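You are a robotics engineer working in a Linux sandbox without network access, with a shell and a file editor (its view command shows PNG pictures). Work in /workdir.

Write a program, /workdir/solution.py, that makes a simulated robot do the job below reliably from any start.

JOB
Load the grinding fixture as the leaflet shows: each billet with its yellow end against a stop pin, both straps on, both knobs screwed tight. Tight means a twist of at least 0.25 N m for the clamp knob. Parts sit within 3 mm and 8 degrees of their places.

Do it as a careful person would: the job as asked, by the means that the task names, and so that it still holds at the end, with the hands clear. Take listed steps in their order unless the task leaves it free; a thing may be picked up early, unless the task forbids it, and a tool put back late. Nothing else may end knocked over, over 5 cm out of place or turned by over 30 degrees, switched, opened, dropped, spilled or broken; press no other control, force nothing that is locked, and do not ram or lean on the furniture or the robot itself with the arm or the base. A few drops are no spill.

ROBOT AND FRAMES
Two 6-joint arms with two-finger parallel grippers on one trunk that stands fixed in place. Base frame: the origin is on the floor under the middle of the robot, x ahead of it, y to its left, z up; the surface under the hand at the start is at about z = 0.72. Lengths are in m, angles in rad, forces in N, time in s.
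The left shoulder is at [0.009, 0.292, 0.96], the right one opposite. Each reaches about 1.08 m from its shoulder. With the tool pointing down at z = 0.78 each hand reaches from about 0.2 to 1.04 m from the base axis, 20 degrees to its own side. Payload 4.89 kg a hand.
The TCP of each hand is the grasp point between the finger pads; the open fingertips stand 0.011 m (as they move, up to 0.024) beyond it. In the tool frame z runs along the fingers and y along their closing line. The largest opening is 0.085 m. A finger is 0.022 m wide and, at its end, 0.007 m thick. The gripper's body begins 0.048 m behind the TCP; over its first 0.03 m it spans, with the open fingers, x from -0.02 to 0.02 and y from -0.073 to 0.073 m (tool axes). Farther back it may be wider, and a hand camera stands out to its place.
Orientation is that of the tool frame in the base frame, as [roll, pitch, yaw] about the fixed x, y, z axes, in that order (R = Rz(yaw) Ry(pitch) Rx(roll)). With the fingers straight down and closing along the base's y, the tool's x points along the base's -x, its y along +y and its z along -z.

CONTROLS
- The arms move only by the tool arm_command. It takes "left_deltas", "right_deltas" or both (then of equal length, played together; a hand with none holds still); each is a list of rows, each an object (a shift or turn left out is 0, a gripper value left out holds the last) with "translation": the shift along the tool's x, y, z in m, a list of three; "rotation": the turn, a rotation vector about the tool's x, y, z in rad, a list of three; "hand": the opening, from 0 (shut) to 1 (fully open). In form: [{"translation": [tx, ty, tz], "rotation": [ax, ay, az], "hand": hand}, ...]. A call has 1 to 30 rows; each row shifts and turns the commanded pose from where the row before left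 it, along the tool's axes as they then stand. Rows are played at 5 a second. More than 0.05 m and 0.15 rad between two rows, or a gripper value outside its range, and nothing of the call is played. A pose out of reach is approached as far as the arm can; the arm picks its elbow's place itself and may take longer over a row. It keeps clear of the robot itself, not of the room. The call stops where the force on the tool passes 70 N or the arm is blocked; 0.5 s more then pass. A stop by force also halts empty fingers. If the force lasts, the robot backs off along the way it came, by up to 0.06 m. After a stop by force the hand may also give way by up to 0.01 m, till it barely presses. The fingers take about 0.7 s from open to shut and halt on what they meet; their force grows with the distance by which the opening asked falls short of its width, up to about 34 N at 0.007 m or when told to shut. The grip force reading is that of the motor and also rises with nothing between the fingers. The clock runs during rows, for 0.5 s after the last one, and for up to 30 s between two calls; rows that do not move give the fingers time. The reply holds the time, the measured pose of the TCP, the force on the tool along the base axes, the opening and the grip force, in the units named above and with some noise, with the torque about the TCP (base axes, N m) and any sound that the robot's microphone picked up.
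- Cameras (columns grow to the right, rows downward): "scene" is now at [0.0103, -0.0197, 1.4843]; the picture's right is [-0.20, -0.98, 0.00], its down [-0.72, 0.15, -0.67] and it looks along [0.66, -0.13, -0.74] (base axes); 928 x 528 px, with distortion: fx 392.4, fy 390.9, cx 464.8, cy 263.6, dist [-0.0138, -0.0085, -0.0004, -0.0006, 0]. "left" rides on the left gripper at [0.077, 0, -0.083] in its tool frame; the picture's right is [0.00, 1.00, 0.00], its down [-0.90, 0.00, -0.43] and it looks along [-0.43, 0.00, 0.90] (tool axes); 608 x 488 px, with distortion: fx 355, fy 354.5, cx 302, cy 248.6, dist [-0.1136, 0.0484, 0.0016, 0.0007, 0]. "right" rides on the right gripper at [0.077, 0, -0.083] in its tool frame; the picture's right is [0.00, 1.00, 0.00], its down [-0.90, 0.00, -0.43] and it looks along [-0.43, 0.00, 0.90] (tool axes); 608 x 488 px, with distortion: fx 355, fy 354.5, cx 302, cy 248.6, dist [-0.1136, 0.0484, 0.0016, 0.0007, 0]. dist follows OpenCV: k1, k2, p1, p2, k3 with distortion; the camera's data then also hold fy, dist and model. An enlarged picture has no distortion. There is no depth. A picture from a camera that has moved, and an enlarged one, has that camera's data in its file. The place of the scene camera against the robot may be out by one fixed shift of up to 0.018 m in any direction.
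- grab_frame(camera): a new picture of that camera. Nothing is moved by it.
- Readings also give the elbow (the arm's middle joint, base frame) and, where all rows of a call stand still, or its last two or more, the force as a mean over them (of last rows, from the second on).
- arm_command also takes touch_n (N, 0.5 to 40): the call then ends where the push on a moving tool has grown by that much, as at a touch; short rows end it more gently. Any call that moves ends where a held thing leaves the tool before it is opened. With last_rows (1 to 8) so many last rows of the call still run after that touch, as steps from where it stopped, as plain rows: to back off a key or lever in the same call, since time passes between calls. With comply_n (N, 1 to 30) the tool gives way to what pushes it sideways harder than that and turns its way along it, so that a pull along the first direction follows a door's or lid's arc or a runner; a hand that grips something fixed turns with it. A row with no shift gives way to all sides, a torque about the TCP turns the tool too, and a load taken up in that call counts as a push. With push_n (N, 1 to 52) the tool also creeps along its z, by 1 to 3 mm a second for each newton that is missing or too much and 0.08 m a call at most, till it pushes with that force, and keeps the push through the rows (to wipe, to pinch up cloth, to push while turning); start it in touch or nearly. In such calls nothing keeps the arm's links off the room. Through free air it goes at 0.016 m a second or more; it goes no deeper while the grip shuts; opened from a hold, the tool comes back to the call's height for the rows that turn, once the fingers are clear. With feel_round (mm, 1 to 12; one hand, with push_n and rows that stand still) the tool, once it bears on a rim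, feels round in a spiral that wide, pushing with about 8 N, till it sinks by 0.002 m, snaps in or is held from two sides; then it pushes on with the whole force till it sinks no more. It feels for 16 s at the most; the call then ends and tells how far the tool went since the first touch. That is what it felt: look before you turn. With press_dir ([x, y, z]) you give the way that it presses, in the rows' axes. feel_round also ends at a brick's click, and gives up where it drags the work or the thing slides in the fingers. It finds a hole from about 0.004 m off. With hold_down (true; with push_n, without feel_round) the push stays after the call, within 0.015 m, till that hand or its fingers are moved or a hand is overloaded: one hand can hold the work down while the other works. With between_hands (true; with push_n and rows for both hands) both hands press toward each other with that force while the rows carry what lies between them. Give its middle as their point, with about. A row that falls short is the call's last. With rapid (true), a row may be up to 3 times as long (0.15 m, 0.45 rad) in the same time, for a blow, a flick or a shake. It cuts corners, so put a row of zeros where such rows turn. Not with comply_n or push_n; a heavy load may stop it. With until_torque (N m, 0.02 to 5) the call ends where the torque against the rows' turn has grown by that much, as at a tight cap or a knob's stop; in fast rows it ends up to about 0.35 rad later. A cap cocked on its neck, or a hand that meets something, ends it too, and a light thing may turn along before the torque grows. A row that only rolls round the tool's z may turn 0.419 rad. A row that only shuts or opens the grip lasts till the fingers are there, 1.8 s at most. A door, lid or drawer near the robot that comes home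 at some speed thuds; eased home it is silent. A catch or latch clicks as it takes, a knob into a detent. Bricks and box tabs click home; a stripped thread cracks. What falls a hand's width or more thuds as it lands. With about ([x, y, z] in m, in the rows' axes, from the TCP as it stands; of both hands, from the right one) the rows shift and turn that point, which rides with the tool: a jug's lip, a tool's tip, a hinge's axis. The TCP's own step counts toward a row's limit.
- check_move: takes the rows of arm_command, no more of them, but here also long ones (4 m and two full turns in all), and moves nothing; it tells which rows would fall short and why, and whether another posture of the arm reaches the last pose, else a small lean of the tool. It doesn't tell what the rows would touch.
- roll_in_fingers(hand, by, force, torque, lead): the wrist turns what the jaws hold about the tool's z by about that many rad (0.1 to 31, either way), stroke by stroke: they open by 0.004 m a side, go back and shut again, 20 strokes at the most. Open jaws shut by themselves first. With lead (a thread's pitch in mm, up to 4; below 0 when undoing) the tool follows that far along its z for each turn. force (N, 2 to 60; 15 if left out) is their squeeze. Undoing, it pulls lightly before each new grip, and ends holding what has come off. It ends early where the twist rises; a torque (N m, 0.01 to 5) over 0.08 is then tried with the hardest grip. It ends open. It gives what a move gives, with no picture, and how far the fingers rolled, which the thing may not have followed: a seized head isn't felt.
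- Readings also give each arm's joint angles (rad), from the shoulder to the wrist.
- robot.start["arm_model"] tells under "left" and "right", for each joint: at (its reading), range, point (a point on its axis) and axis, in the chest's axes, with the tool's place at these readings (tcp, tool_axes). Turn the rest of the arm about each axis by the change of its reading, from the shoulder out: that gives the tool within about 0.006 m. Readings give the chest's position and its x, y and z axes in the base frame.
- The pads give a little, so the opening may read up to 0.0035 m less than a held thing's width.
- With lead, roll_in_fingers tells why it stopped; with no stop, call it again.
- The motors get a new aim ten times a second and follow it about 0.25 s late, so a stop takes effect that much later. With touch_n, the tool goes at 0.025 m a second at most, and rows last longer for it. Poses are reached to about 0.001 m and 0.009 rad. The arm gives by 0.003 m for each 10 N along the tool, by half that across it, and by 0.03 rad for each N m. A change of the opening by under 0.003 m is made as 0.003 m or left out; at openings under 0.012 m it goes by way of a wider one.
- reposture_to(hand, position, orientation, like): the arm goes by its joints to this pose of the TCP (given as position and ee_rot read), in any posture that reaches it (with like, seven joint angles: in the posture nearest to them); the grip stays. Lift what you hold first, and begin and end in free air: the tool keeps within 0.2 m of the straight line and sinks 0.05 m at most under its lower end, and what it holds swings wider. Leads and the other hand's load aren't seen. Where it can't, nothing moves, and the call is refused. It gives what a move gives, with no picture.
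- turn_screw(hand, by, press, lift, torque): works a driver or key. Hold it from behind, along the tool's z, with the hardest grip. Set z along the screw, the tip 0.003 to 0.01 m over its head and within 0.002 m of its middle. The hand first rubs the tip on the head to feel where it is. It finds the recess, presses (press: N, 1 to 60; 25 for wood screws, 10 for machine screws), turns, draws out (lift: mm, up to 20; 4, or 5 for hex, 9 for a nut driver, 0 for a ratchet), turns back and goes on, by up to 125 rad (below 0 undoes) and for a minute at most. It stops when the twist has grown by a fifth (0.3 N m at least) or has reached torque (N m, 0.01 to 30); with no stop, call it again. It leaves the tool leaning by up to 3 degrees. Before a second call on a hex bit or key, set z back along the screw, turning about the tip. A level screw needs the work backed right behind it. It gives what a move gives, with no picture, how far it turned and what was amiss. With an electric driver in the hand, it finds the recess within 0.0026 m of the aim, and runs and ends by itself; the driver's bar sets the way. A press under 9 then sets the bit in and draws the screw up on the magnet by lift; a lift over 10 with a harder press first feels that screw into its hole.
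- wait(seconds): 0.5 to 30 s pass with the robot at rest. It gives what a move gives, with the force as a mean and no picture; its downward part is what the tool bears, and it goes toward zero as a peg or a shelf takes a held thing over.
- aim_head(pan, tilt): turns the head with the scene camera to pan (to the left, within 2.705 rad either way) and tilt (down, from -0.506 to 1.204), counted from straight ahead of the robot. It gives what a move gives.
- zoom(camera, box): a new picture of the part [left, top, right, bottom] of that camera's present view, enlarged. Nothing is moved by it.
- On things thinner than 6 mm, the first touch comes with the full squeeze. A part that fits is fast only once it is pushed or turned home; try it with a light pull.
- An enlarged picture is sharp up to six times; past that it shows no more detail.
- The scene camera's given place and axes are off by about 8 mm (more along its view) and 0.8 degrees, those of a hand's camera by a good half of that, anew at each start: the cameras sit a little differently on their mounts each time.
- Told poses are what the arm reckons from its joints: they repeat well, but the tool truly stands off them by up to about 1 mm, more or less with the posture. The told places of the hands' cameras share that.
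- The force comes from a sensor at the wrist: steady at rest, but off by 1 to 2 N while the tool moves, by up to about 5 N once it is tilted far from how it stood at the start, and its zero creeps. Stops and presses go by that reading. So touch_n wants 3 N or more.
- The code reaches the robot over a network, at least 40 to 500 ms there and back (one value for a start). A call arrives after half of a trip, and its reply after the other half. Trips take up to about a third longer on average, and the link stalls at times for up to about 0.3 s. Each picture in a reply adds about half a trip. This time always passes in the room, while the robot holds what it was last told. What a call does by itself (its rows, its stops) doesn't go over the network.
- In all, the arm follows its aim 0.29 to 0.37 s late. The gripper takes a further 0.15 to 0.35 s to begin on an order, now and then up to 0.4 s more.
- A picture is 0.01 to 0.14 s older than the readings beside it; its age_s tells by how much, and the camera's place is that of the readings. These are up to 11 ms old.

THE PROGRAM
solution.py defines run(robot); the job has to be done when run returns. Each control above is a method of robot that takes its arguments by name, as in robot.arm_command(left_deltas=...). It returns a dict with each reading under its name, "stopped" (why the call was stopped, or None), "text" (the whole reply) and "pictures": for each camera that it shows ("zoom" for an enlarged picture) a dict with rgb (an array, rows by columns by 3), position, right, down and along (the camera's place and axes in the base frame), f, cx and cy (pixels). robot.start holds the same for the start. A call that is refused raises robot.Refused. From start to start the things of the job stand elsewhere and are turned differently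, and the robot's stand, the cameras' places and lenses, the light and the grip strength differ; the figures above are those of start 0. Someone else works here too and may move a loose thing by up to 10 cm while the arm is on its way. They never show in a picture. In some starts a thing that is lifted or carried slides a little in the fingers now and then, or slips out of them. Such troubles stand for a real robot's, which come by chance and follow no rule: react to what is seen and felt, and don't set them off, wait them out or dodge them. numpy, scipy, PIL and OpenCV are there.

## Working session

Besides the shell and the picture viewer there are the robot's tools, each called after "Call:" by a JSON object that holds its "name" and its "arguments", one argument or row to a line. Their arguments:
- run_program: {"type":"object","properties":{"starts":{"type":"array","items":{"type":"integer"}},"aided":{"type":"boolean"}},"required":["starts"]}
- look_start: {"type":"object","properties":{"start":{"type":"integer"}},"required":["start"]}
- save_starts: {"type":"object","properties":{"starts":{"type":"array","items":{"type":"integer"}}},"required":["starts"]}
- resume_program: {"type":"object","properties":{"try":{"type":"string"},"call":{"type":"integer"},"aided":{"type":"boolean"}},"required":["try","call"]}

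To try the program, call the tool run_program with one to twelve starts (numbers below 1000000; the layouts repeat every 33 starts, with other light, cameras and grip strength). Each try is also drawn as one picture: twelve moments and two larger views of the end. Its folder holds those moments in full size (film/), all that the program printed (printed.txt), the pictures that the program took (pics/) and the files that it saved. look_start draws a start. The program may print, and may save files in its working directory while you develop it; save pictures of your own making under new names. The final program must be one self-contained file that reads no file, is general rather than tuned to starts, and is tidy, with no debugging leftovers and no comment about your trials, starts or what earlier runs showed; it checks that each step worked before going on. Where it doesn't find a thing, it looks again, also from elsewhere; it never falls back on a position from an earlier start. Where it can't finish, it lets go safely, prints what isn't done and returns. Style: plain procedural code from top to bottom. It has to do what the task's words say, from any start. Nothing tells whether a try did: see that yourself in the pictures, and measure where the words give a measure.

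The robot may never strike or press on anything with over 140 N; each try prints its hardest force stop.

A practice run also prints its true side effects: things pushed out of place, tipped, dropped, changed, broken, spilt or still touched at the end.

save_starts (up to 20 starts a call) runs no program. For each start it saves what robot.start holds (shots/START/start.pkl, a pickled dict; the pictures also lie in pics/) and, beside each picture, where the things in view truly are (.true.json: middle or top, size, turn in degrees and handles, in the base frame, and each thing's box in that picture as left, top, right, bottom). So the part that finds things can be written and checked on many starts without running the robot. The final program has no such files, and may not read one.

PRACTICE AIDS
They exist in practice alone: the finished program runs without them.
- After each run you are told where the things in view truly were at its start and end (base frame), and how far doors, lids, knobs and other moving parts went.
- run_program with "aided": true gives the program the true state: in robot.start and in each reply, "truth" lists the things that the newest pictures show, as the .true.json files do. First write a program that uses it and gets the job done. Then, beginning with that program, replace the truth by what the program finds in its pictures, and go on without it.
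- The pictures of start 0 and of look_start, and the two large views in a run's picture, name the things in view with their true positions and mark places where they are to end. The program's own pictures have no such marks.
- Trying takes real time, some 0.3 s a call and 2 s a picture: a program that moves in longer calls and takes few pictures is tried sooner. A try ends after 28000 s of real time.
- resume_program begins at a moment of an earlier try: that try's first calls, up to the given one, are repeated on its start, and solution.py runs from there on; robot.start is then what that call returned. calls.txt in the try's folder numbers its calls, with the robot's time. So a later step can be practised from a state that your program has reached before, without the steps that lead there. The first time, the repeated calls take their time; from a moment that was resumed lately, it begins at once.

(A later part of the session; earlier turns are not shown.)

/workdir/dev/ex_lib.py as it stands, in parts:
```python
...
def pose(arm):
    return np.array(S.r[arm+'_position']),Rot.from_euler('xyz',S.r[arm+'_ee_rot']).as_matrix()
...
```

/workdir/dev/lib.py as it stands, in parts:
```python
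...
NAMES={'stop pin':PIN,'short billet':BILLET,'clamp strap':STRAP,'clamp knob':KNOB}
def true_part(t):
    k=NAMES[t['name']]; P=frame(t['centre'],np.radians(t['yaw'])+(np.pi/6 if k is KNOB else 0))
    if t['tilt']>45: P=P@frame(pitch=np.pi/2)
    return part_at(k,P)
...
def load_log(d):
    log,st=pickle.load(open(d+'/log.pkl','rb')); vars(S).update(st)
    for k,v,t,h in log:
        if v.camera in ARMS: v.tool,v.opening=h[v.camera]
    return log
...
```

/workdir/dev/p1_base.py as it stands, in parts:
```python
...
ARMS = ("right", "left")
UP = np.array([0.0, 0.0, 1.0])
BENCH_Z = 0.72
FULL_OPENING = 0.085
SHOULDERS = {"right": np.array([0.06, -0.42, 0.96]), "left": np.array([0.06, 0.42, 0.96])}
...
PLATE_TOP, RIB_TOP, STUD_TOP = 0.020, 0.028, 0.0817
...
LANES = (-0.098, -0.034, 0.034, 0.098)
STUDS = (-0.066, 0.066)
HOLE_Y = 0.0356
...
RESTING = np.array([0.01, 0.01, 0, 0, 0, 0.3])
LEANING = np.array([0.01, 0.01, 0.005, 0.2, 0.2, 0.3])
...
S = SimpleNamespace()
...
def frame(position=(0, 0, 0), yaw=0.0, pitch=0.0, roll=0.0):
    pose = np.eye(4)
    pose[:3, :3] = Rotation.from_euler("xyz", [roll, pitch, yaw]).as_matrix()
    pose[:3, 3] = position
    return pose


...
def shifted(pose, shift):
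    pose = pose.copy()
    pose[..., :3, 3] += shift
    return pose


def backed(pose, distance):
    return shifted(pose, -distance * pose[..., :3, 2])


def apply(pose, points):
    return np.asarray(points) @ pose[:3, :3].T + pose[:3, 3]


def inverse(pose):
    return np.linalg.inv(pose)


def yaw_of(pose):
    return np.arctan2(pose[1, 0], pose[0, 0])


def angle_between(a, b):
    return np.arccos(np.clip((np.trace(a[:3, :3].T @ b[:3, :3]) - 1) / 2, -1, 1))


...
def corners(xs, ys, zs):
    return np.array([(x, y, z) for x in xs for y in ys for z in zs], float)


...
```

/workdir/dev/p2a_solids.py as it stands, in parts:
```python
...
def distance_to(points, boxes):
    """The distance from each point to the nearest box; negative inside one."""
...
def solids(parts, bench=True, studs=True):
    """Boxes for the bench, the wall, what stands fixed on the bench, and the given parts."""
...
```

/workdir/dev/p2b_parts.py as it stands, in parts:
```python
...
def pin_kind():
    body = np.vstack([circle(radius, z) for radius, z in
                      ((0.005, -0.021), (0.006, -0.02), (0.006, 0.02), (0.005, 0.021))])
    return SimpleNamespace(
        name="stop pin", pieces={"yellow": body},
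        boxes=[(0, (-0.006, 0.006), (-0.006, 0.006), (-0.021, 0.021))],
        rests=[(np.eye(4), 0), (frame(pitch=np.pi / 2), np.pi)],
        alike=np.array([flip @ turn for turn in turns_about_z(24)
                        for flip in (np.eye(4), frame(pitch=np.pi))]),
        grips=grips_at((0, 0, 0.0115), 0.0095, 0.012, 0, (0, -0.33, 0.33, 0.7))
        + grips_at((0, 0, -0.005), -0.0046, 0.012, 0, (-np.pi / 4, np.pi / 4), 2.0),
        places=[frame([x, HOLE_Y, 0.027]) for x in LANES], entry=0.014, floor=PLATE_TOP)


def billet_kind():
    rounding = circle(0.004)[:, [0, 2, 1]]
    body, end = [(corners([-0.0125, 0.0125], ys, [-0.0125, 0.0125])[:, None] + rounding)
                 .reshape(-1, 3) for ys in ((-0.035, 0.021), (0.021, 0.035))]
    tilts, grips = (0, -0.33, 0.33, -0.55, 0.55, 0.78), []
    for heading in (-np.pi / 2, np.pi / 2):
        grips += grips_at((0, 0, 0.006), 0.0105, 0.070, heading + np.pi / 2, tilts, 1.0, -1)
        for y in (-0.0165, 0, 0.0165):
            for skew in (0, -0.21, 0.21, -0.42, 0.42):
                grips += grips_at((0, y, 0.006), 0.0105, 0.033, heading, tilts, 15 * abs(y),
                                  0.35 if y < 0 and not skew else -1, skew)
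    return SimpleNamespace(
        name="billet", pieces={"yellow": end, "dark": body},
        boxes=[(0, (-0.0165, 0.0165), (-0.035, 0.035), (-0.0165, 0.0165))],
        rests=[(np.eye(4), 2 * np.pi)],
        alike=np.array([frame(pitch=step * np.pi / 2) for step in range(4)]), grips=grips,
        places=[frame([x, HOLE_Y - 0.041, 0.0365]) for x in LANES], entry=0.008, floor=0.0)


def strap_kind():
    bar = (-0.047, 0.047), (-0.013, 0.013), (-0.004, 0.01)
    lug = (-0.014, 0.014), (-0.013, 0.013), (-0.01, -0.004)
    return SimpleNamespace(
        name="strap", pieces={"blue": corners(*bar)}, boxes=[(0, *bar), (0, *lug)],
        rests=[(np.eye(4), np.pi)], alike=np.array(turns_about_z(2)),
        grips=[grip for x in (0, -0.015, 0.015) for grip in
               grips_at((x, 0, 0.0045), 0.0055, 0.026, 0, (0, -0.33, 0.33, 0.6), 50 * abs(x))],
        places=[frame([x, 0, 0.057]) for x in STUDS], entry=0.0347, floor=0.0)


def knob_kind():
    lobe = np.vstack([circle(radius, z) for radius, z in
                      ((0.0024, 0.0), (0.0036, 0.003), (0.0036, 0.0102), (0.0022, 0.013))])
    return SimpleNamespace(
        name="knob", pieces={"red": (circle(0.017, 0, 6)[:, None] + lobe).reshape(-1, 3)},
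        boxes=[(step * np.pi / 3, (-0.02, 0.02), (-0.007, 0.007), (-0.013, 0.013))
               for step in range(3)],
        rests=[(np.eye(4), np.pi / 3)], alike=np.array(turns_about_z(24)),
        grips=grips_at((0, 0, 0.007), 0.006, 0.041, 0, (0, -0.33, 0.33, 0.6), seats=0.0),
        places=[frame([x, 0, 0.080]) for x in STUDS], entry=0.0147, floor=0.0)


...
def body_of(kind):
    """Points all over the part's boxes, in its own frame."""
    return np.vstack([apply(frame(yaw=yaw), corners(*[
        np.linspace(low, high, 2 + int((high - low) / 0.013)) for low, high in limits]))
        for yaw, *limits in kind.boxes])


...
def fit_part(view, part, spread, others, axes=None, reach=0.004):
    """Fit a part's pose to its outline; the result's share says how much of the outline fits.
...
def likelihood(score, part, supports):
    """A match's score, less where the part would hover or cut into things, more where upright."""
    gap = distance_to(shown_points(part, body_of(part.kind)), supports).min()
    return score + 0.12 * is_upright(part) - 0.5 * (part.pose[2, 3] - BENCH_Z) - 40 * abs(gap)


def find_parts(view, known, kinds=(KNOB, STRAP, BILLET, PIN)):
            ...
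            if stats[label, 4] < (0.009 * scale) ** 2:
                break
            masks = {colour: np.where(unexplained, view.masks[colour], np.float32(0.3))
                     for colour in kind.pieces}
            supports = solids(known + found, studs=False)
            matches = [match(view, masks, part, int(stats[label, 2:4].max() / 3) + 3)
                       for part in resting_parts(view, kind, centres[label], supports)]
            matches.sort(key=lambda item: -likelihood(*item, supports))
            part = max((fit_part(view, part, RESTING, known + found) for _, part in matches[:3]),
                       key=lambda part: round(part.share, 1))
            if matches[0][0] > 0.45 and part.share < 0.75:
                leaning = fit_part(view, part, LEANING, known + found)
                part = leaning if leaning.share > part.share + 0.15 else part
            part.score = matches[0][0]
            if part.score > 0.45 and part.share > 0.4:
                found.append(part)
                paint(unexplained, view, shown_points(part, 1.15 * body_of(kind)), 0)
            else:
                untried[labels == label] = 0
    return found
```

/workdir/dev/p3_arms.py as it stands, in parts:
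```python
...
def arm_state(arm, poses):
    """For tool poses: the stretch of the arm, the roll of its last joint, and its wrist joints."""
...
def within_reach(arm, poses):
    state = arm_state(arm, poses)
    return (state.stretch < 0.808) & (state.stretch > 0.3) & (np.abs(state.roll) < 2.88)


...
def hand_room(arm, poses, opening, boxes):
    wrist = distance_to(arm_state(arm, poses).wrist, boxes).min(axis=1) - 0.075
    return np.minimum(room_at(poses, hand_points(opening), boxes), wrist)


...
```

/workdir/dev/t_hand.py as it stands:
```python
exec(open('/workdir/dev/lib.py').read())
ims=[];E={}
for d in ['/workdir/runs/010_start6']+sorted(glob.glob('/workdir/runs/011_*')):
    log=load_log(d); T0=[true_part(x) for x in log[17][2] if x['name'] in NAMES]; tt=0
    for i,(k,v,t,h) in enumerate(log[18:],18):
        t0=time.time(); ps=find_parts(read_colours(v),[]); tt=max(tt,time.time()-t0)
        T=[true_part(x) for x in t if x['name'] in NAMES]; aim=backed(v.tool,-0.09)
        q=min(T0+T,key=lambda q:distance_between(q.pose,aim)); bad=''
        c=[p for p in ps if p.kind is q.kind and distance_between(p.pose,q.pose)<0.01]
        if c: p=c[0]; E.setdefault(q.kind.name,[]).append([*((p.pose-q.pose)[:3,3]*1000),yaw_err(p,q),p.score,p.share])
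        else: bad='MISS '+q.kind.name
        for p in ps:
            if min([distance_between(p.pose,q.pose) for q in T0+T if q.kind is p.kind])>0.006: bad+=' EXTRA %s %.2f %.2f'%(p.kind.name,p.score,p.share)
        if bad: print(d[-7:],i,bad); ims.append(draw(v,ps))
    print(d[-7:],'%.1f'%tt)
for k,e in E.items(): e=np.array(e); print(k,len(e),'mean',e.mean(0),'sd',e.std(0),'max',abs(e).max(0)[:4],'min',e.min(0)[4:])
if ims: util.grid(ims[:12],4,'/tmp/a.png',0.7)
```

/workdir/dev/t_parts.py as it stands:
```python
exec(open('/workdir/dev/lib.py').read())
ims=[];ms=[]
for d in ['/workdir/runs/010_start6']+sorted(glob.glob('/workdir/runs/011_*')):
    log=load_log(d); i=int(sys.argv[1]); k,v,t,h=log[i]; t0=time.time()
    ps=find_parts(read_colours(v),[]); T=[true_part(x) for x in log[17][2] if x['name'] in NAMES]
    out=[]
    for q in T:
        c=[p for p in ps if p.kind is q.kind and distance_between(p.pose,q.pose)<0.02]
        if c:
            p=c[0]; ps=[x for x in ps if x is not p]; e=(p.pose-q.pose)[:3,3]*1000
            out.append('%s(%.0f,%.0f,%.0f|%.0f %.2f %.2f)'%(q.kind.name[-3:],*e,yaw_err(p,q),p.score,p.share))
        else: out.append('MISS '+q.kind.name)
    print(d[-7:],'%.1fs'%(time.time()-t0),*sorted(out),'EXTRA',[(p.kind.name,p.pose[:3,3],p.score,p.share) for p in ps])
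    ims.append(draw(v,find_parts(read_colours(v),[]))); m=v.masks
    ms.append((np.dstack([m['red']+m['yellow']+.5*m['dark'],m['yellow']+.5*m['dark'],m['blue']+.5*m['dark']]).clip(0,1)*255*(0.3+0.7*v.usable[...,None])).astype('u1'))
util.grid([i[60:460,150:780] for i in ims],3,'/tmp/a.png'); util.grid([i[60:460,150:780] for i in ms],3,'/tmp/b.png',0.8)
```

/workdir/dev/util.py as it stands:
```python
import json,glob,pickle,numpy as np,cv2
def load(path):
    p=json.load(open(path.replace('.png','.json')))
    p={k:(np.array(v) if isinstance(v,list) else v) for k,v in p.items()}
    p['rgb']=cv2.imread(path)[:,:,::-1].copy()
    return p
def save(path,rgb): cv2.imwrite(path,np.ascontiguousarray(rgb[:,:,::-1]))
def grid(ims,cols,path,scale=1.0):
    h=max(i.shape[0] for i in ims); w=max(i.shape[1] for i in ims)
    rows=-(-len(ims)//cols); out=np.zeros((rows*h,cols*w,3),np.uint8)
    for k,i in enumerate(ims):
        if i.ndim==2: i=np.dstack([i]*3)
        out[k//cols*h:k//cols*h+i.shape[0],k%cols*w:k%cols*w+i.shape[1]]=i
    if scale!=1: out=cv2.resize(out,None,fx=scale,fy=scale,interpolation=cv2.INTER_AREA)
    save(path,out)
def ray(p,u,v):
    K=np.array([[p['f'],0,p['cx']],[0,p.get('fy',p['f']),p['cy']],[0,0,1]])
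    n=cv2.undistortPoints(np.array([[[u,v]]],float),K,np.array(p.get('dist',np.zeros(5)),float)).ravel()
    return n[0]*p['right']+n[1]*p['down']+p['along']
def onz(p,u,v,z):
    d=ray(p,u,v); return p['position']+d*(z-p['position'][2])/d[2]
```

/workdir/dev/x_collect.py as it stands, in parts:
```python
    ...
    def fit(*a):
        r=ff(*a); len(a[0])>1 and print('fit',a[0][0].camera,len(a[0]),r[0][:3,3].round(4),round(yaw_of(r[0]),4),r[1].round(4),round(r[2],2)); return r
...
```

```bash
cd /workdir/dev
python - <<'E'
import re
s=open('p2b_parts.py').read()
s=s.replace('''            part = max((fit_part(view, part, RESTING, known + found) for _, part in matches[:3]),
                       key=lambda part: round(part.share, 1))
            if matches[0][0] > 0.45 and part.share < 0.75:
                leaning = fit_part(view, part, LEANING, known + found)
                part = leaning if leaning.share > part.share + 0.15 else part
            part.score = matches[0][0]
            if part.score > 0.45 and part.share > 0.4:
''','''            fits = [(score, fit_part(view, part, RESTING, known + found))
                    for score, part in matches[:3]]
            score, part = max(fits, key=lambda fit: likelihood(*fit, supports) + 0.5 * fit[1].share)
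            if score > 0.45 and part.share < 0.75:
                leaning = fit_part(view, part, LEANING, known + found)
                part = leaning if leaning.share > part.share + 0.15 else part
            part.score = score
            if score > 0.45 and part.share > 0.4:
''')
s=s.replace('''places=[frame([x, HOLE_Y, 0.027]) for x in LANES], entry=0.014, floor=PLATE_TOP)''','''places=[frame([x, HOLE_Y, 0.027]) for x in LANES], entry=0.014, seated=0.003,
        floor=PLATE_TOP)''')
s=s.replace('''places=[frame([x, HOLE_Y - 0.041, 0.0365]) for x in LANES], entry=0.008, floor=0.0)''','''places=[frame([x, HOLE_Y - 0.041, 0.0365]) for x in LANES], entry=0.008, seated=0.002,
        floor=0.0)''')
s=s.replace('''entry=0.0347, floor=0.0)''','''entry=0.0347, seated=0.0045, floor=0.0)''')
s=s.replace('''places=[frame([x, 0, 0.080]) for x in STUDS], entry=0.0147, floor=0.0)''','''places=[frame([x, 0, 0.089]) for x in STUDS], entry=0.0057, seated=0.002, floor=0.0)''')
open('p2b_parts.py','w').write(s)
E
cat > p4_plan.py <<'E'


# ---------------------------------------------------------------- planning

def reach_costs(arm, poses):
    """What each tool pose costs: more near a limit or where it has failed, infinite if unusable."""
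    state = arm_state(arm, poses)
    costs = 0.25 * np.abs(state.roll) + 30 * np.maximum(state.stretch - 0.78, 0)
    for failed in S.failed_poses:
        difference = (poses - failed) * [0.05, 0.05, 0.05, 1]
        costs += 1.0 * (np.linalg.norm(difference, axis=(-2, -1)) < 0.015)
    usable = within_reach(arm, poses) & within_reach(arm, shifted(poses, 0.05 * UP))
    usable &= (poses[..., 2, 2] < -0.64) & (np.abs(poses[..., 2, 1]) < 0.3)
    return np.where(usable, costs, np.inf)


def best_pose(arm, poses, opening, boxes, extra=0.0):
    """The cost and the index of the cheapest of the poses that leave the hand room."""
    costs = reach_costs(arm, poses) + extra
    best = np.argsort(costs)[:min(24, np.isfinite(costs).sum())]
    if len(best) == 0:
        return np.inf, 0
    room = np.minimum(hand_room(arm, poses[best], opening, boxes),
                      hand_room(arm, backed(poses[best], 0.03), opening, boxes))
    costs = costs[best] + np.where(room > 0.0005, 200 * np.maximum(0.006 - room, 0), np.inf)
    return costs.min(), best[costs.argmin()]


def all_but(part):
    return [other for other in S.parts if other is not part]


def plan_pick(arm, part, grip, near=None):
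    """The best way to take the part with that grip; hold is the part's pose in the tool's frame."""
    poses = part.pose @ part.kind.alike @ grip.pose
    extra = 0.0 if near is None else np.array([5 * angle_between(pose, near) for pose in poses])
    cost, index = best_pose(arm, poses, grip.opening, solids(all_but(part)), extra)
    return SimpleNamespace(cost=cost + grip.cost, arm=arm, part=part, grip=grip, pick=poses[index],
                           hold=inverse(part.kind.alike[index] @ grip.settled))


def plan_put(plan, targets, place=None, extra=0.0):
    """The plan, completed by the cheapest of the targets: a place in the fixture, or free spots."""
    poses = (targets[:, None] @ plan.part.kind.alike).reshape(-1, 4, 4)
    cost, index = best_pose(plan.arm, poses @ inverse(plan.hold), plan.grip.width + RELEASE,
                            solids(all_but(plan.part)),
                            np.repeat(extra, len(poses) // np.size(extra)))
    return SimpleNamespace(**{**vars(plan), "cost": plan.cost + cost, "target": poses[index],
                              "place": place})


def plan_place(plan, place):
    return plan_put(plan, (S.fixture_for[plan.arm] @ plan.part.kind.places[place])[None], place)


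def cheapest(plans):
    return min((plan for plan in plans if plan.cost < np.inf), key=lambda plan: plan.cost,
               default=None)


def free_spots(part):
    """Upright poses for the part on the open bench in front of the fixture."""
    points = corners(np.arange(-0.3, 0.37, 0.03), [-0.17, -0.135, -0.1],
                     [-body_of(part.kind)[:, 2].min()])
    room = distance_to(apply(S.fixture, points), solids(all_but(part), bench=False))
    return np.array([S.fixture @ frame(point, yaw) for point in points[room > 0.065]
                     for yaw in np.arange(0, part.kind.rests[0][1] + 1e-6, np.pi / 12)])


def onward_costs(part, spots, vacant):
    """For each spot, the cost of taking the part from there to one of the vacant places."""
    costs = np.full(len(spots), np.inf)
    for arm in ARMS:
        for grip in (grip for grip in part.kind.grips if grip.seats):
            held = SimpleNamespace(cost=grip.cost, arm=arm, part=part, grip=grip,
                                   hold=inverse(grip.settled))
            seating = min(plan_place(held, place).cost for place in vacant)
            fetching = reach_costs(arm, spots[:, None] @ part.kind.alike @ grip.pose).min(axis=1)
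            costs = np.minimum(costs, seating + fetching)
    return costs


def make_plan(parts, vacant, arms=ARMS, near=None):
    """The best next move: a part straight to a vacant place, or else to a spot on the way."""
    picks = [plan_pick(arm, part, grip, near) for part in parts for arm in arms
             for grip in part.kind.grips if grip.seats]
    best = cheapest(plan_place(pick, place) for pick in picks if pick.cost < np.inf
                    for place in vacant)
    if best is not None:
        return best
    for part in parts:
        spots = free_spots(part)
        extra = onward_costs(part, spots, vacant)
        extra += np.linalg.norm(spots[:, :3, 3] - part.pose[:3, 3], axis=1)
        for grip in sorted(part.kind.grips, key=lambda grip: grip.cost):
            if best is not None and grip.cost + extra.min() > best.cost:
                break
            picks = [plan_pick(arm, part, grip, near) for arm in arms]
            best = cheapest([plan_put(pick, spots, None, extra) for pick in picks
                             if pick.cost < np.inf] + [best] * (best is not None))
    return best
E
sed -i 's/^FULL_OPENING = 0.085/FULL_OPENING, RELEASE = 0.085, 0.012/' p1_base.py
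python t_hand.py; python t_parts.py 17 | cut -c1-420; cat /workdir/shots/0/pics/000_scene.true.json | head -c 1500; python -c "
import pickle; d=pickle.load(open('/workdir/dev/fix.pkl','rb')); print(type(d), d[0] if not isinstance(d,dict) else list(d.items())[0])"
```

```text
_start6 21  EXTRA stop pin 0.82 0.80
_start6 22  EXTRA stop pin 0.70 0.75
_start6 2.1
start12 21  EXTRA strap 0.53 0.61
start12 26 MISS billet EXTRA stop pin 0.57 0.60
start12 27  EXTRA stop pin 0.69 0.47
start12 28  EXTRA stop pin 0.69 0.58 EXTRA stop pin 0.64 0.73 EXTRA stop pin 0.64 0.77
start12 30 MISS billet
start12 2.9
start13 18  EXTRA stop pin 0.77 1.00
start13 21  EXTRA stop pin 0.95 0.86
start13 29  EXTRA stop pin 0.90 0.48
start13 2.7
start15 20  EXTRA knob 0.56 0.81
start15 22  EXTRA strap 0.75 0.64
start15 27  EXTRA stop pin 0.61 0.80
start15 2.8
start19 25  EXTRA strap 0.53 0.42 EXTRA stop pin 0.62 1.00
start19 3.1
_start2 18  EXTRA strap 0.49 0.42
_start2 24  EXTRA knob 0.45 0.71
_start2 26  EXTRA stop pin 0.69 0.62
_start2 2.2
_start4 29  EXTRA strap 0.76 0.53 EXTRA stop pin 0.55 0.79 EXTRA stop pin 0.62 0.57
_start4 2.8
_start9 22  EXTRA stop pin 0.62 0.89
_start9 24  EXTRA stop pin 0.79 0.57
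_start9 30 MISS billet
_start9 2.8
stop pin 32 mean [-0.0628 -0.5585  0.      0.      0.8305  0.9856] sd [0.6022 0.8542 0.     0.     0.0335 0.0265] max [1.6913 1.6391 0.     0.    ] min [0.7676 0.89  ]
strap 16 mean [ 0.073  -0.4148  0.      0.0726  0.9126  0.9962] sd [0.4297 0.8792 0.     0.2638 0.0287 0.0122] max [1.0569 1.7264 0.     0.5614] min [0.8496 0.95  ]
knob 16 mean [-0.101  -0.7827  0.      0.0257  0.6277  0.9975] sd [0.5468 0.9992 0.     0.3521 0.0181 0.0075] max [1.2509 2.5408 0.     0.816 ] min [0.6001 0.97  ]
billet 27 mean [-0.2935  0.2091  0.5     0.0659  0.8317  0.9659] sd [0.5125 0.9749 0.     0.3893 0.078  0.0181] max [1.1212 1.8408 0.5    0.9783] min [0.6087 0.91  ]
_start6 2.6s let(0,-1,0|-1 0.83 0.98) let(0,-2,0|-1 0.86 1.00) let(1,-0,0|0 0.89 1.00) let(2,-1,0|-0 0.88 1.00) nob(-1,1,0|-1 0.66 1.00) nob(-2,1,0|-0 0.64 1.00) pin(-1,-0,-0|0 0.77 1.00) pin(-1,-0,0|0 0.76 1.00) pin(-1,-1,0|0 0.85 1.00) pin(0,-1,0|0 0.80 1.00) rap(-0,1,0|0 0.91 0.90) rap(-1,-0,0|-1 0.90 0.91) EXTRA []
start12 2.8s let(-0,-1,0|0 0.89 0.97) let(-0,-1,0|1 0.84 0.98) let(0,-1,0|-0 0.83 1.00) let(0,-1,0|1 0.89 1.00) nob(-1,-2,-0|-0 0.66 1.00) nob(0,-2,0|1 0.67 1.00) pin(1,-1,0|0 0.74 1.00) pin(1,-1,0|0 0.75 1.00) pin(1,-1,0|0 0.75 1.00) pin(1,-1,0|0 0.76 1.00) rap(1,-1,-0|0 0.93 0.88) rap(1,-1,0|0 0.94 0.88) EXTRA []
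start13 2.6s let(-0,0,0|-0 0.88 0.98) let(0,0,0|1 0.84 1.00) let(0,2,0|-0 0.85 1.00) let(1,0,0|1 0.88 1.00) nob(0,-1,0|-2 0.66 1.00) nob(0,-1,0|-2 0.67 1.00) pin(2,-1,-0|0 0.74 1.00) pin(2,-1,0|0 0.73 1.00) pin(2,-2,-0|0 0.73 1.00) pin(3,-1,-0|0 0.73 1.00) rap(1,-2,0|-0 0.93 1.00) rap(2,-2,0|-0 0.90 1.00) EXTRA []
start15 2.8s let(-0,0,0|1 0.75 0.98) let(-1,0,0|0 0.87 0.99) let(-2,-0,0|1 0.86 1.00) let(-2,2,0|0 0.80 0.98) nob(-1,-0,0|0 0.71 1.00) nob(-1,-1,0|-0 0.62 1.00) pin(2,-0,0|0 0.80 1.00) pin(2,-1,-0|0 0.79 1.00) pin(2,-1,0|0 0.80 1.00) pin(2,0,0|0 0.79 1.00) rap(0,-0,0|-0 0.92 0.92) rap(0,-1,-0|0 0.94 0.97) EXTRA []
start19 2.7s let(-1,2,0|-1 0.88 0.99) let(0,1,0|0 0.89 1.00) let(1,1,0|1 0.89 0.99) let(1,1,0|1 0.89 1.00) nob(-0,1,0|0 0.68 1.00) nob(0,1,0|0 0.64 1.00) pin(2,0,0|0 0.65 1.00) pin(2,0,0|0 0.67 1.00) pin(2,0,0|0 0.69 1.00) pin(3,0,0|0 0.58 1.00) rap(0,1,0|-0 0.92 0.97) rap(1,1,0|-1 0.91 0.98) EXTRA []
_start2 2.4s let(-0,1,0|-1 0.87 1.00) let(-1,-0,0|-1 0.81 0.98) let(-1,-1,0|1 0.86 0.98) let(1,-0,0|0 0.84 1.00) nob(-1,0,-0|-2 0.73 1.00) nob(-1,0,0|0 0.64 1.00) pin(-0,-0,0|0 0.72 1.00) pin(0,-0,0|0 0.74 1.00) pin(0,0,0|0 0.73 1.00) pin(1,-1,0|0 0.73 1.00) rap(-0,-0,-0|-1 0.95 0.89) rap(0,0,0|1 0.94 0.89) EXTRA []
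_start4 3.0s let(1,1,0|-1 0.83 0.98) let(1,1,0|0 0.84 0.98) let(1,1,0|1 0.88 1.00) let(2,0,0|0 0.83 1.00) nob(0,1,0|-1 0.67 1.00) nob(0,1,0|2 0.72 1.00) pin(1,0,0|0 0.79 1.00) pin(1,1,0|0 0.76 1.00) pin(2,1,0|0 0.76 1.00) pin(2,1,0|0 0.77 1.00) rap(1,1,0|-0 0.94 0.89) rap(1,1,0|0 0.91 1.00) EXTRA []
_start9 2.7s let(-0,-1,0|0 0.82 0.98) let(1,-0,0|-0 0.76 0.93) let(1,-1,1|1 0.87 0.99) let(1,0,1|0 0.90 1.00) nob(1,-1,0|-0 0.64 1.00) nob(1,-1,0|0 0.65 1.00) pin(2,-1,0|0 0.72 1.00) pin(2,-1,0|0 0.72 1.00) pin(2,-1,0|0 0.73 1.00) pin(2,-1,0|0 0.73 1.00) rap(1,-2,0|0 0.94 0.88) rap(2,-1,0|-0 0.95 0.88) EXTRA []
{"time_s": 0.0, "things": [{"name": "stop pin", "centre": [0.699, -0.323, 0.745], "size": [0.012, 0.012, 0.042], "yaw": -135.0, "tilt": 0, "foot_top_z": [0.724, 0.766], "box": [525, 242, 530, 253]}, {"name": "short billet", "centre": [0.885, 0.214, 0.736], "size": [0.033, 0.07, 0.033], "yaw": -30.0, "tilt": 0, "foot_top_z": [0.72, 0.753], "box": [307, 224, 337, 244]}, {"name": "stop pin", "centre": [0.668, -0.354, 0.745], "size": [0.012, 0.012, 0.042], "yaw": -135.0, "tilt": 0, "foot_top_z": [0.724, 0.766], "box": [540, 249, 546, 260]}, {"name": "short billet", "centre": [0.901, 0.1, 0.736], "size": [0.033, 0.07, 0.033], "yaw": -121.0, "tilt": 0, "foot_top_z": [0.72, 0.753], "box": [352, 212, 375, 238]}, {"name": "stop pin", "centre": [0.637, -0.385, 0.745], "size": [0.012, 0.012, 0.042], "yaw": -135.0, "tilt": 0, "foot_top_z": [0.724, 0.766], "box": [555, 255, 562, 266]}, {"name": "short billet", "centre": [1.06, 0.082, 0.736], "size": [0.033, 0.07, 0.033], "yaw": 26.0, "tilt": 0, "foot_top_z": [0.72, 0.753], "box": [354, 182, 381, 202]}, {"name": "stop pin", "centre": [0.573, -0.428, 0.741], "size": [0.012, 0.012, 0.042], "yaw": -132.0, "tilt": 0, "foot_top_z": [0.72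, 0.762], "box": [580, 272, 588, 286]}, {"name": "short billet", "centre": [0.986, 0.047, 0.736], "size": [0.033, 0.07, 0.033], "yaw": -164.0, "tilt": 0, "foot_top_z": [0.72, 0.753], "box": [367, 195, 393, 214]}, {"name": "clamp strap", "centre": [0.561, -0.247, 0.73], "size": [0.094, 0.026, 0.02], "yaw": -124.0<class 'dict'> (0, (array([[-0.69294668,  0.72098883,  0.        ,  0.7655873 ],
       [-0.72098883, -0.69294668, -0.        , -0.12111734],
       [-0.        ,  0.        ,  1.        ,  0.71999799],
       [ 0.        ,  0.        ,  0.        ,  1.        ]]), array([-1.94375328e-05, -1.27645084e-04, -1.54391505e-03,  2.90888212e-03,
       -2.61736269e-03,  2.77090833e-03]), array([[-0.66605059,  0.74590657,  0.        ,  0.92494337],
       [-0.74590657, -0.66605059,  0.        , -0.23954424],
       [ 0.        ,  0.        ,  1.        ,  0.71999799],
       [ 0.        ,  0.        ,  0.        ,  1.        ]]), array([[-0.69654295,  0.7175151 ,  0.        ,  0.6503382 ],
       [-0.7175151 , -0.69654295,  0.        , -0.37235357],
       [ 0.        ,  0.        ,  1.        ,  0.71999799],
       [ 0.        ,  0.        ,  0.        ,  1.        ]])))
```

```bash
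cd /workdir/dev
cat > t_plan.py <<'E'
exec(open('/workdir/dev/lib.py').read())
import json
FX=pickle.load(open('fix.pkl','rb'))
def setup(n):
    S.fixture,_,S.leaflet,S.rack=FX[n]; S.fixture_for={a:S.fixture for a in ARMS}; S.failed_poses=[]
    T=[]
    for c in ('scene','left','right'):
        for t in json.load(open(f'/workdir/shots/{n}/pics/000_{c}.true.json'))['things']:
            if t['name'] in NAMES and not any(t['centre']==u['centre'] for u in T): T.append(t)
    S.parts=[true_part(t) for t in T]
def tilt(p): return np.degrees(np.arctan2(p[:3,2]@np.r_[p[:2,0]/np.linalg.norm(p[:2,0]),0],-p[2,2]))
def simulate(verbose=True):
    out=[];tm=0
    for kind in KINDS:
        loose=[p for p in S.parts if p.kind is kind]; vacant=list(range(len(kind.places)))
        for _ in range(10):
            if not vacant or not loose: break
            t=time.time(); p=make_plan(loose,vacant); tm=max(tm,time.time()-t)
            if p is None:
                out.append('NONE %s %s'%(kind.name,[apply(inverse(S.fixture),q.pose[:3,3])[:2].round(2) for q in loose]))
                q=loose.pop(); q.pose=S.fixture@kind.places[vacant.pop()]; continue
            out.append('%s%s%s:%.0f(%.1f)'%(kind.name[-3],p.arm[0].upper(),'s' if p.place is None else p.place,tilt(p.pick),p.cost))
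            p.part.pose=p.target
            if p.place is not None: vacant.remove(p.place); loose=[q for q in loose if q is not p.part]
    return out,tm
if __name__=='__main__':
  for n in range(20):
    setup(n); out,tm=simulate()
    print(n,len(S.parts),'%.0f'%np.degrees(yaw_of(S.fixture)),'%.1fs'%tm,*out,flush=True)
E
time python t_plan.py
```

```text
0 12 -134 1.7s pR0:-0(0.2) pR1:0(0.2) pR2:-0(0.2) pR3:-0(0.2) lL3:-0(0.8) lL2:0(1.0) lLs:-32(3.4) lL1:-0(0.8) lLs:45(7.0) lR0:0(1.0) rR0:0(0.4) rR1:0(0.4) nR0:-0(0.0) nR1:-0(0.1)
1 12 -136 1.7s pR1:0(0.1) pR2:0(0.1) pR3:-0(0.1) pL0:-0(0.3) lL3:0(1.0) lL2:-0(1.5) lL1:-0(1.6) lLs:19(2.3) lL0:0(0.9) rR0:-0(0.1) rR1:-0(0.2) nR0:-0(0.0) nR1:0(0.0)
2 12 -78 7.9s NONE stop pin [array([ 0.24, -0.5 ]), array([ 0.27, -0.54]), array([ 0.29, -0.58]), array([ 0.42, -0.63])] NONE stop pin [array([ 0.24, -0.5 ]), array([ 0.27, -0.54]), array([ 0.29, -0.58])] NONE stop pin [array([ 0.24, -0.5 ]), array([ 0.27, -0.54])] NONE stop pin [array([ 0.24, -0.5 ])] NONE billet [array([-0.19, -0.32]), array([-0.11, -0.38]), array([-0.11, -0.15]), array([ 0.07, -0.15])] NONE billet [array([-0.19, -0.32]), array([-0.11, -0.38]), array([-0.11, -0.15])] NONE billet [array([-0.19, -0.32]), array([-0.11, -0.38])] NONE billet [array([-0.19, -0.32])] NONE strap [array([ 0.1 , -0.63]), array([ 0.25, -0.62])] NONE strap [array([ 0.1 , -0.63])] NONE knob [array([-0.03, -0.54]), array([ 0.17, -0.7 ])] NONE knob [array([-0.03, -0.54])]
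3 12 -136 1.3s pR1:-0(0.1) pR2:-0(0.1) pR3:-0(0.2) pR0:-19(0.7) lL3:-0(0.9) lL2:-0(0.9) lLs:-0(1.7) lL1:-0(0.8) lRs:45(3.8) lL0:-0(0.9) rR1:0(0.2) rR0:-0(0.7) nL1:-0(0.0) nL0:-0(0.3)
4 12 -134 1.6s pR3:0(0.1) pL0:-0(0.2) pL1:-0(0.3) pL2:-0(0.3) lL3:-0(1.1) lL0:0(1.5) lLs:-32(2.9) lL2:-0(0.9) lLs:-32(3.1) lL1:0(1.4) rR1:-0(0.1) rL0:0(0.6) nL1:0(0.0) nL0:-0(0.1)
5 12 -135 1.5s pR1:-0(0.1) pR2:0(0.1) pR3:-0(0.3) pL0:-0(0.3) lL3:-0(1.1) lL2:-0(1.2) lLs:19(2.2) lL1:-0(0.8) lLs:-32(4.2) lL0:-0(1.2) rR1:-0(0.1) rR0:0(0.6) nL0:0(0.0) nL1:0(0.1)
6 12 -134 0.9s pR1:-0(0.1) pR2:0(0.3) pR3:-0(0.1) pRs:-45(5.3) pR0:-19(0.7) lL3:-0(0.9) lL2:-0(1.0) lLs:-32(2.7) lL0:0(1.4) lLs:-32(2.7) lL1:0(0.8) rR1:-0(0.2) rL0:0(0.6) nL0:0(0.0) nR1:-0(0.0)
7 12 -90 1.1s pR2:0(0.3) pR3:0(0.3) pR1:0(0.4) pR0:-19(0.8) lR3:-0(0.8) lL0:-0(0.9) lL1:0(0.9) lL2:0(1.5) rR0:0(0.4) rR1:0(0.7) nL0:-0(0.0) nR1:-0(0.0)
8 12 -134 2.0s pR1:0(0.1) pR2:0(0.1) pR3:0(0.1) pL0:-0(0.3) lL3:-0(1.0) lL2:-0(1.0) lLs:-19(2.3) lL0:0(1.4) lLs:-32(3.2) lL1:-0(0.8) rR0:-19(3.9) rLs:34(4.0) rR1:0(0.2) nR0:-0(0.0) nL1:-0(0.0)
9 12 -90 0.8s pR3:0(0.3) pR2:0(0.8) pR1:-19(1.0) pR0:-19(1.4) lL0:-0(0.7) lL1:-0(0.9) lL2:0(1.3) lL3:0(1.4) rR1:-0(0.6) rL0:19(2.7) nL1:0(0.0) nL0:0(0.1)
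10 12 -134 1.4s pR2:0(0.1) pR3:0(0.1) pL0:-0(0.2) pL1:-0(0.3) lL3:-0(0.9) lL2:-0(1.4) lL1:-19(1.9) lL0:-19(2.5) rR1:-0(0.1) rL0:0(0.4) nL1:-0(0.0) nL0:0(0.0)
11 12 -135 1.4s pR3:0(0.1) pR2:0(0.1) pL0:-0(0.2) pL1:-0(0.3) lL3:-0(1.1) lL2:-0(1.4) lL1:-19(1.7) lLs:45(6.7) lL0:-0(0.9) rR1:0(0.1) rL0:-0(0.6) nL1:-0(0.0) nL0:-0(0.0)
12 12 -91 0.8s pR3:0(0.3) pR2:0(0.6) pR1:-19(1.0) pR0:-19(1.2) lL0:-0(0.8) lL1:-0(0.8) lL2:0(1.0) lL3:0(1.5) rR1:0(0.6) rL0:0(0.7) nR1:0(0.0) nRs:-0(0.1) nL0:0(0.0)
13 12 -135 1.7s pR1:0(0.1) pR2:-0(0.1) pR3:0(0.1) pL0:-0(0.3) lL3:-0(0.9) lL2:-0(0.9) lL1:-0(1.4) lLs:19(2.5) lL0:0(0.9) rR0:-0(0.1) rR1:0(0.1) nL0:-0(0.0) nR1:-0(0.0)
14 12 -134 1.8s pR1:-0(0.1) pR2:-0(0.1) pR3:-0(0.1) pL0:-0(0.3) lL3:0(1.0) lL2:-0(1.3) lL0:0(1.4) lL1:-19(1.5) rR1:-0(0.1) rL0:-0(0.4) nL0:-0(0.0) nR1:0(0.0)
15 12 -135 1.8s pR1:0(0.1) pR2:0(0.1) pR3:0(0.1) pL0:-0(0.3) lL3:0(0.9) lL2:-0(1.0) lL1:-19(1.7) lLs:45(4.0) lL0:-0(0.9) rR0:-0(0.1) rR1:-0(0.2) nR0:0(0.0) nR1:0(0.0)
16 12 -92 1.0s pR2:0(0.3) pR3:-0(0.3) pR1:-19(0.9) pR0:-19(1.0) lL0:-0(0.8) lL1:-0(0.9) lL2:-0(0.9) lL3:0(1.4) rL1:-0(0.5) rL0:-19(1.3) nL1:-0(0.0) nL0:-0(0.1)
17 12 -134 1.5s pR1:-0(0.1) pR2:-0(0.1) pR3:0(0.1) pL0:-0(0.3) lL3:-0(0.8) lL2:-0(1.3) lLs:-32(3.0) lL0:0(1.4) lLs:-32(3.2) lL1:-0(0.8) rR1:0(0.3) rR0:0(0.4) nL0:0(0.0) nR1:0(0.0)
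18 12 -136 1.6s pR2:-0(0.1) pR3:-0(0.1) pL1:-0(0.3) pL0:-0(0.6) lL3:-0(0.9) lL2:-0(1.0) lL1:-0(1.2) lLs:-32(3.2) lL0:-0(1.3) rR1:-0(0.2) rL0:0(0.5) nL0:-0(0.0) nR1:0(0.0)
19 12 -135 2.0s pR3:0(0.1) pL1:-0(0.3) pL2:-0(0.3) pL0:-0(0.6) lL3:-0(1.0) lL2:-0(1.0) lLs:45(4.4) lL0:0(1.3) NONE billet [array([-0.29,  0.1 ])] rR1:0(0.3) NONE strap [array([0.23, 0.06])] nL1:0(0.0) nL0:-0(0.1)
real	2m7.571s
user	2m26.777s
sys	0m17.202s
```

```bash
cd /workdir/dev
cat > /tmp/upd.py <<'E'
exec(open('/workdir/dev/lib.py').read())
FX=pickle.load(open('/workdir/dev/fix.pkl','rb'))
for d in ['/workdir/runs/010_start6']+sorted(glob.glob('/workdir/runs/011_*')):
    load_log(d); n=int(d.split('start')[1]); print(n,(FX[n][0]-S.fixture)[:3,3]); FX[n]=(S.fixture,None,S.leaflet,S.rack)
pickle.dump(FX,open('/workdir/dev/fix.pkl','wb'))
E
python /tmp/upd.py
cat > /tmp/t.py <<'E'
__name__='x'
exec(open('/workdir/dev/t_plan.py').read())
for n in (2,19):
    setup(n); print(S.fixture[:3,3]); 
    for p in S.parts: print(p.kind.name,p.pose[:3,3],apply(inverse(S.fixture),p.pose[:3,3]),np.degrees(yaw_of(p.pose)).round())
    out,tm=simulate(); print(*out)
log=load_log('/workdir/runs/011_start19'); util.save('/tmp/a.png',log[17][1].rgb)
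E
python /tmp/t.py
```

```text
6 [-0.0082 -0.0034  0.0008]
12 [ 0.0063 -0.0233  0.0006]
13 [-0.002  -0.0109  0.0002]
15 [-0.0216 -0.0125  0.0003]
19 [-0.0172  0.0229 -0.    ]
2 [0.3714 0.1403 0.0013]
4 [-0.0034  0.0155  0.    ]
9 [ 0.0014 -0.004   0.0001]
[ 0.8076 -0.016   0.7187]
stop pin [ 0.735 -0.217  0.745] [0.1935 0.0907 0.0263] -135.0
billet [0.825 0.248 0.736] [-0.199  -0.1744  0.0173] -14.0
stop pin [ 0.704 -0.248  0.745] [0.2373 0.0907 0.0263] -135.0
billet [0.787 0.154 0.736] [-0.1057 -0.1348  0.0173] -128.0
stop pin [ 0.672 -0.279  0.745] [0.2819 0.09   0.0263] -135.0
billet [1.01  0.201 0.736] [-0.2965 -0.0103  0.0173] 52.0
stop pin [ 0.649 -0.41   0.741] [0.3908 0.1663 0.0223] -118.0
billet [1.043 0.025 0.736] [-0.1954  0.1375  0.0173] -168.0
strap [ 0.586 -0.095  0.73 ] [ 0.2126 -0.1009  0.0113] 101.0
strap [ 0.624 -0.24   0.73 ] [0.2882 0.0285 0.0113] -128.0
knob [0.642 0.044 0.733] [ 0.0747 -0.1596  0.0143] 119.0
knob [ 0.531 -0.185  0.733] [ 0.3151 -0.0762  0.0143] 106.0
pR2:-0(0.1) pR3:-0(0.1) pR1:-0(0.3) pR0:-19(0.7) lL3:-0(0.9) lL2:-0(1.1) lLs:-19(2.6) lL0:0(1.4) NONE billet [array([-0.2 ,  0.14])] rR1:-0(0.3) rL0:-0(0.5) nR1:0(0.0) nL0:-0(0.1)
[0.8426 0.0911 0.72  ]
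stop pin [ 0.77  -0.111  0.745] [0.1944 0.0911 0.025 ] -135.0
billet [0.955 0.437 0.736] [-0.3245 -0.1643  0.016 ] -110.0
stop pin [ 0.739 -0.142  0.745] [0.2383 0.091  0.025 ] -135.0
billet [0.903 0.333 0.736] [-0.2141 -0.1278  0.016 ] -122.0
stop pin [ 0.708 -0.173  0.745] [0.2821 0.0909 0.025 ] -135.0
billet [1.103 0.251 0.736] [-0.2971  0.0718  0.016 ] 22.0
stop pin [ 0.622 -0.11   0.741] [ 0.2981 -0.0145  0.021 ] -28.0
billet [1.036 0.077 0.736] [-0.1265  0.147   0.016 ] -143.0
strap [ 0.617 -0.028  0.73 ] [ 0.2435 -0.0759  0.01  ] -112.0
strap [ 0.702 -0.094  0.73 ] [0.2303 0.0309 0.01  ] -145.0
knob [0.621 0.125 0.733] [ 0.1322 -0.181   0.013 ] 171.0
knob [0.536 0.026 0.733] [ 0.2624 -0.1714  0.013 ] 95.0
pR3:0(0.1) pL2:-0(0.3) pL1:-0(0.5) pL0:-19(0.8) lL3:-0(0.9) lL2:-0(1.0) lLs:-32(4.5) lL1:0(0.9) NONE billet [array([-0.3 ,  0.07])] rR1:0(0.2) rL0:0(0.6) nL1:0(0.0) nL0:-0(0.0)
```

View /tmp/a.png

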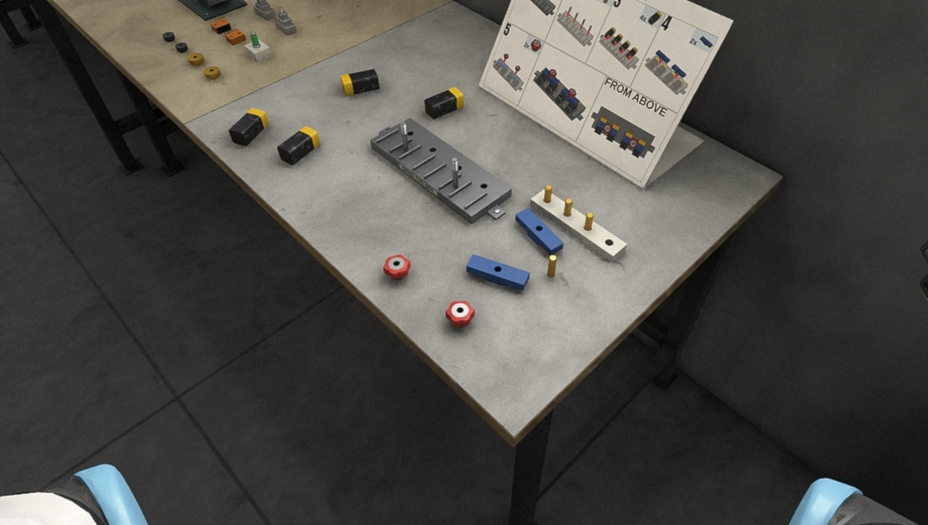

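```bash
cd /workdir/dev
cat > /tmp/t.py <<'E'
__name__='x'
exec(open('/workdir/dev/t_plan.py').read())
for n,xy in ((2,(1.043,0.025)),(19,(1.103,0.251))):
    setup(n); p=[p for p in S.parts if np.linalg.norm(p.pose[:2,3]-xy)<0.01][0]; S.parts=[p]
    print(n,'leaflet',apply(inverse(S.fixture),S.leaflet[:3,3]),np.degrees(yaw_of(inverse(S.fixture)@S.leaflet)))
    rows=[]
    for arm in ARMS:
        for g in BILLET.grips:
            P=p.pose@g.pose; st=arm_state(arm,P); st2=arm_state(arm,shifted(P,0.05*UP))
            room=hand_room(arm,np.array([P,backed(P,0.03)]),g.opening,solids([]))
            rows.append((max(st.stretch,st2.stretch),arm,round(st.roll,2),g.width,round(g.opening,3),round(tilt(P)),round(np.degrees(yaw_of(P))),g.pose[1,3].round(3),room))
    for r in sorted(rows,key=lambda r:r[0])[:14]: print(r)
E
python /tmp/t.py
```

```text
2 leaflet [0.027 0.231 0.   ] 0.8594366926962387
(np.float64(0.8167426840926523), 'left', np.float64(-2.48), 0.033, 0.066, 45, -54, np.float64(-0.025), array([0.0122, 0.0335]))
(np.float64(0.8167426840926523), 'left', np.float64(-2.48), 0.033, 0.057, 45, -54, np.float64(-0.025), array([0.0107, 0.0321]))
(np.float64(0.8249408316427743), 'left', np.float64(-2.5), 0.033, 0.066, 45, -54, np.float64(-0.009), array([0.0122, 0.0335]))
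(np.float64(0.8249408316427743), 'left', np.float64(-2.5), 0.033, 0.057, 45, -54, np.float64(-0.009), array([0.0107, 0.0321]))
(np.float64(0.8333536914420223), 'left', np.float64(-2.52), 0.033, 0.066, 45, -54, np.float64(0.008), array([0.0122, 0.0335]))
(np.float64(0.8333536914420223), 'left', np.float64(-2.52), 0.033, 0.057, 45, -54, np.float64(0.008), array([0.0107, 0.0321]))
(np.float64(0.835514841216209), 'right', np.float64(-3.06), 0.07, 0.085, 45, 12, np.float64(-0.0), array([-0.0081, -0.    ]))
(np.float64(0.835514841216209), 'right', np.float64(-3.06), 0.07, 0.079, 45, 12, np.float64(-0.0), array([-0.0081, -0.    ]))
(np.float64(0.8356451223873923), 'left', np.float64(-2.24), 0.033, 0.058, 45, -66, np.float64(-0.026), array([0.011 , 0.0323]))
(np.float64(0.8356451223873923), 'left', np.float64(-2.24), 0.033, 0.049, 45, -66, np.float64(-0.026), array([0.0097, 0.031 ]))
(np.float64(0.8400606660709915), 'left', np.float64(2.73), 0.07, 0.085, 45, 12, np.float64(-0.0), array([-0.0018,  0.0272]))
(np.float64(0.8400606660709915), 'left', np.float64(2.73), 0.07, 0.079, 45, 12, np.float64(-0.0), array([-0.0018,  0.0272]))
(np.float64(0.840443956615036), 'left', np.float64(0.71), 0.033, 0.066, -32, 126, np.float64(-0.023), array([0.0135, 0.039 ]))
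(np.float64(0.840443956615036), 'left', np.float64(0.71), 0.033, 0.057, -32, 126, np.float64(-0.023), array([0.0118, 0.0373]))
19 leaflet [0.072 0.252 0.   ] -0.8594366926962357
(np.float64(0.8183567240288481), 'left', np.float64(-2.43), 0.033, 0.066, 45, -44, np.float64(0.025), array([0.0109, 0.0322]))
(np.float64(0.8183567240288481), 'left', np.float64(-2.43), 0.033, 0.057, 45, -44, np.float64(0.025), array([0.0094, 0.0308]))
(np.float64(0.8257783532004211), 'left', np.float64(-2.45), 0.033, 0.066, 45, -44, np.float64(0.009), array([0.0109, 0.0322]))
(np.float64(0.8257783532004211), 'left', np.float64(-2.45), 0.033, 0.057, 45, -44, np.float64(0.009), array([0.0094, 0.0308]))
(np.float64(0.8333349124401513), 'left', np.float64(2.77), 0.07, 0.085, 45, 22, np.float64(0.0), array([-0.0004,  0.0193]))
(np.float64(0.8333349124401513), 'left', np.float64(2.77), 0.07, 0.079, 45, 22, np.float64(0.0), array([-0.0004,  0.0193]))
(np.float64(0.8334287620250076), 'left', np.float64(-2.46), 0.033, 0.066, 45, -44, np.float64(-0.008), array([0.0109, 0.0322]))
(np.float64(0.8334287620250076), 'left', np.float64(-2.46), 0.033, 0.057, 45, -44, np.float64(-0.008), array([0.0094, 0.0308]))
(np.float64(0.8385594307585207), 'left', np.float64(-2.17), 0.033, 0.058, 45, -56, np.float64(0.026), array([0.0097, 0.031 ]))
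(np.float64(0.8385594307585207), 'left', np.float64(-2.17), 0.033, 0.049, 45, -56, np.float64(0.026), array([0.0084, 0.0297]))
(np.float64(0.8414281556183341), 'left', np.float64(-2.38), 0.033, 0.066, 32, -44, np.float64(0.023), array([0.0122, 0.0378]))
(np.float64(0.8414281556183341), 'left', np.float64(-2.38), 0.033, 0.057, 32, -44, np.float64(0.023), array([0.0105, 0.036 ]))
(np.float64(0.8414281556183341), 'left', np.float64(0.76), 0.033, 0.066, -32, 136, np.float64(0.023), array([0.0122, 0.0378]))
(np.float64(0.8414281556183341), 'left', np.float64(0.76), 0.033, 0.057, -32, 136, np.float64(0.023), array([0.0105, 0.036 ]))
```

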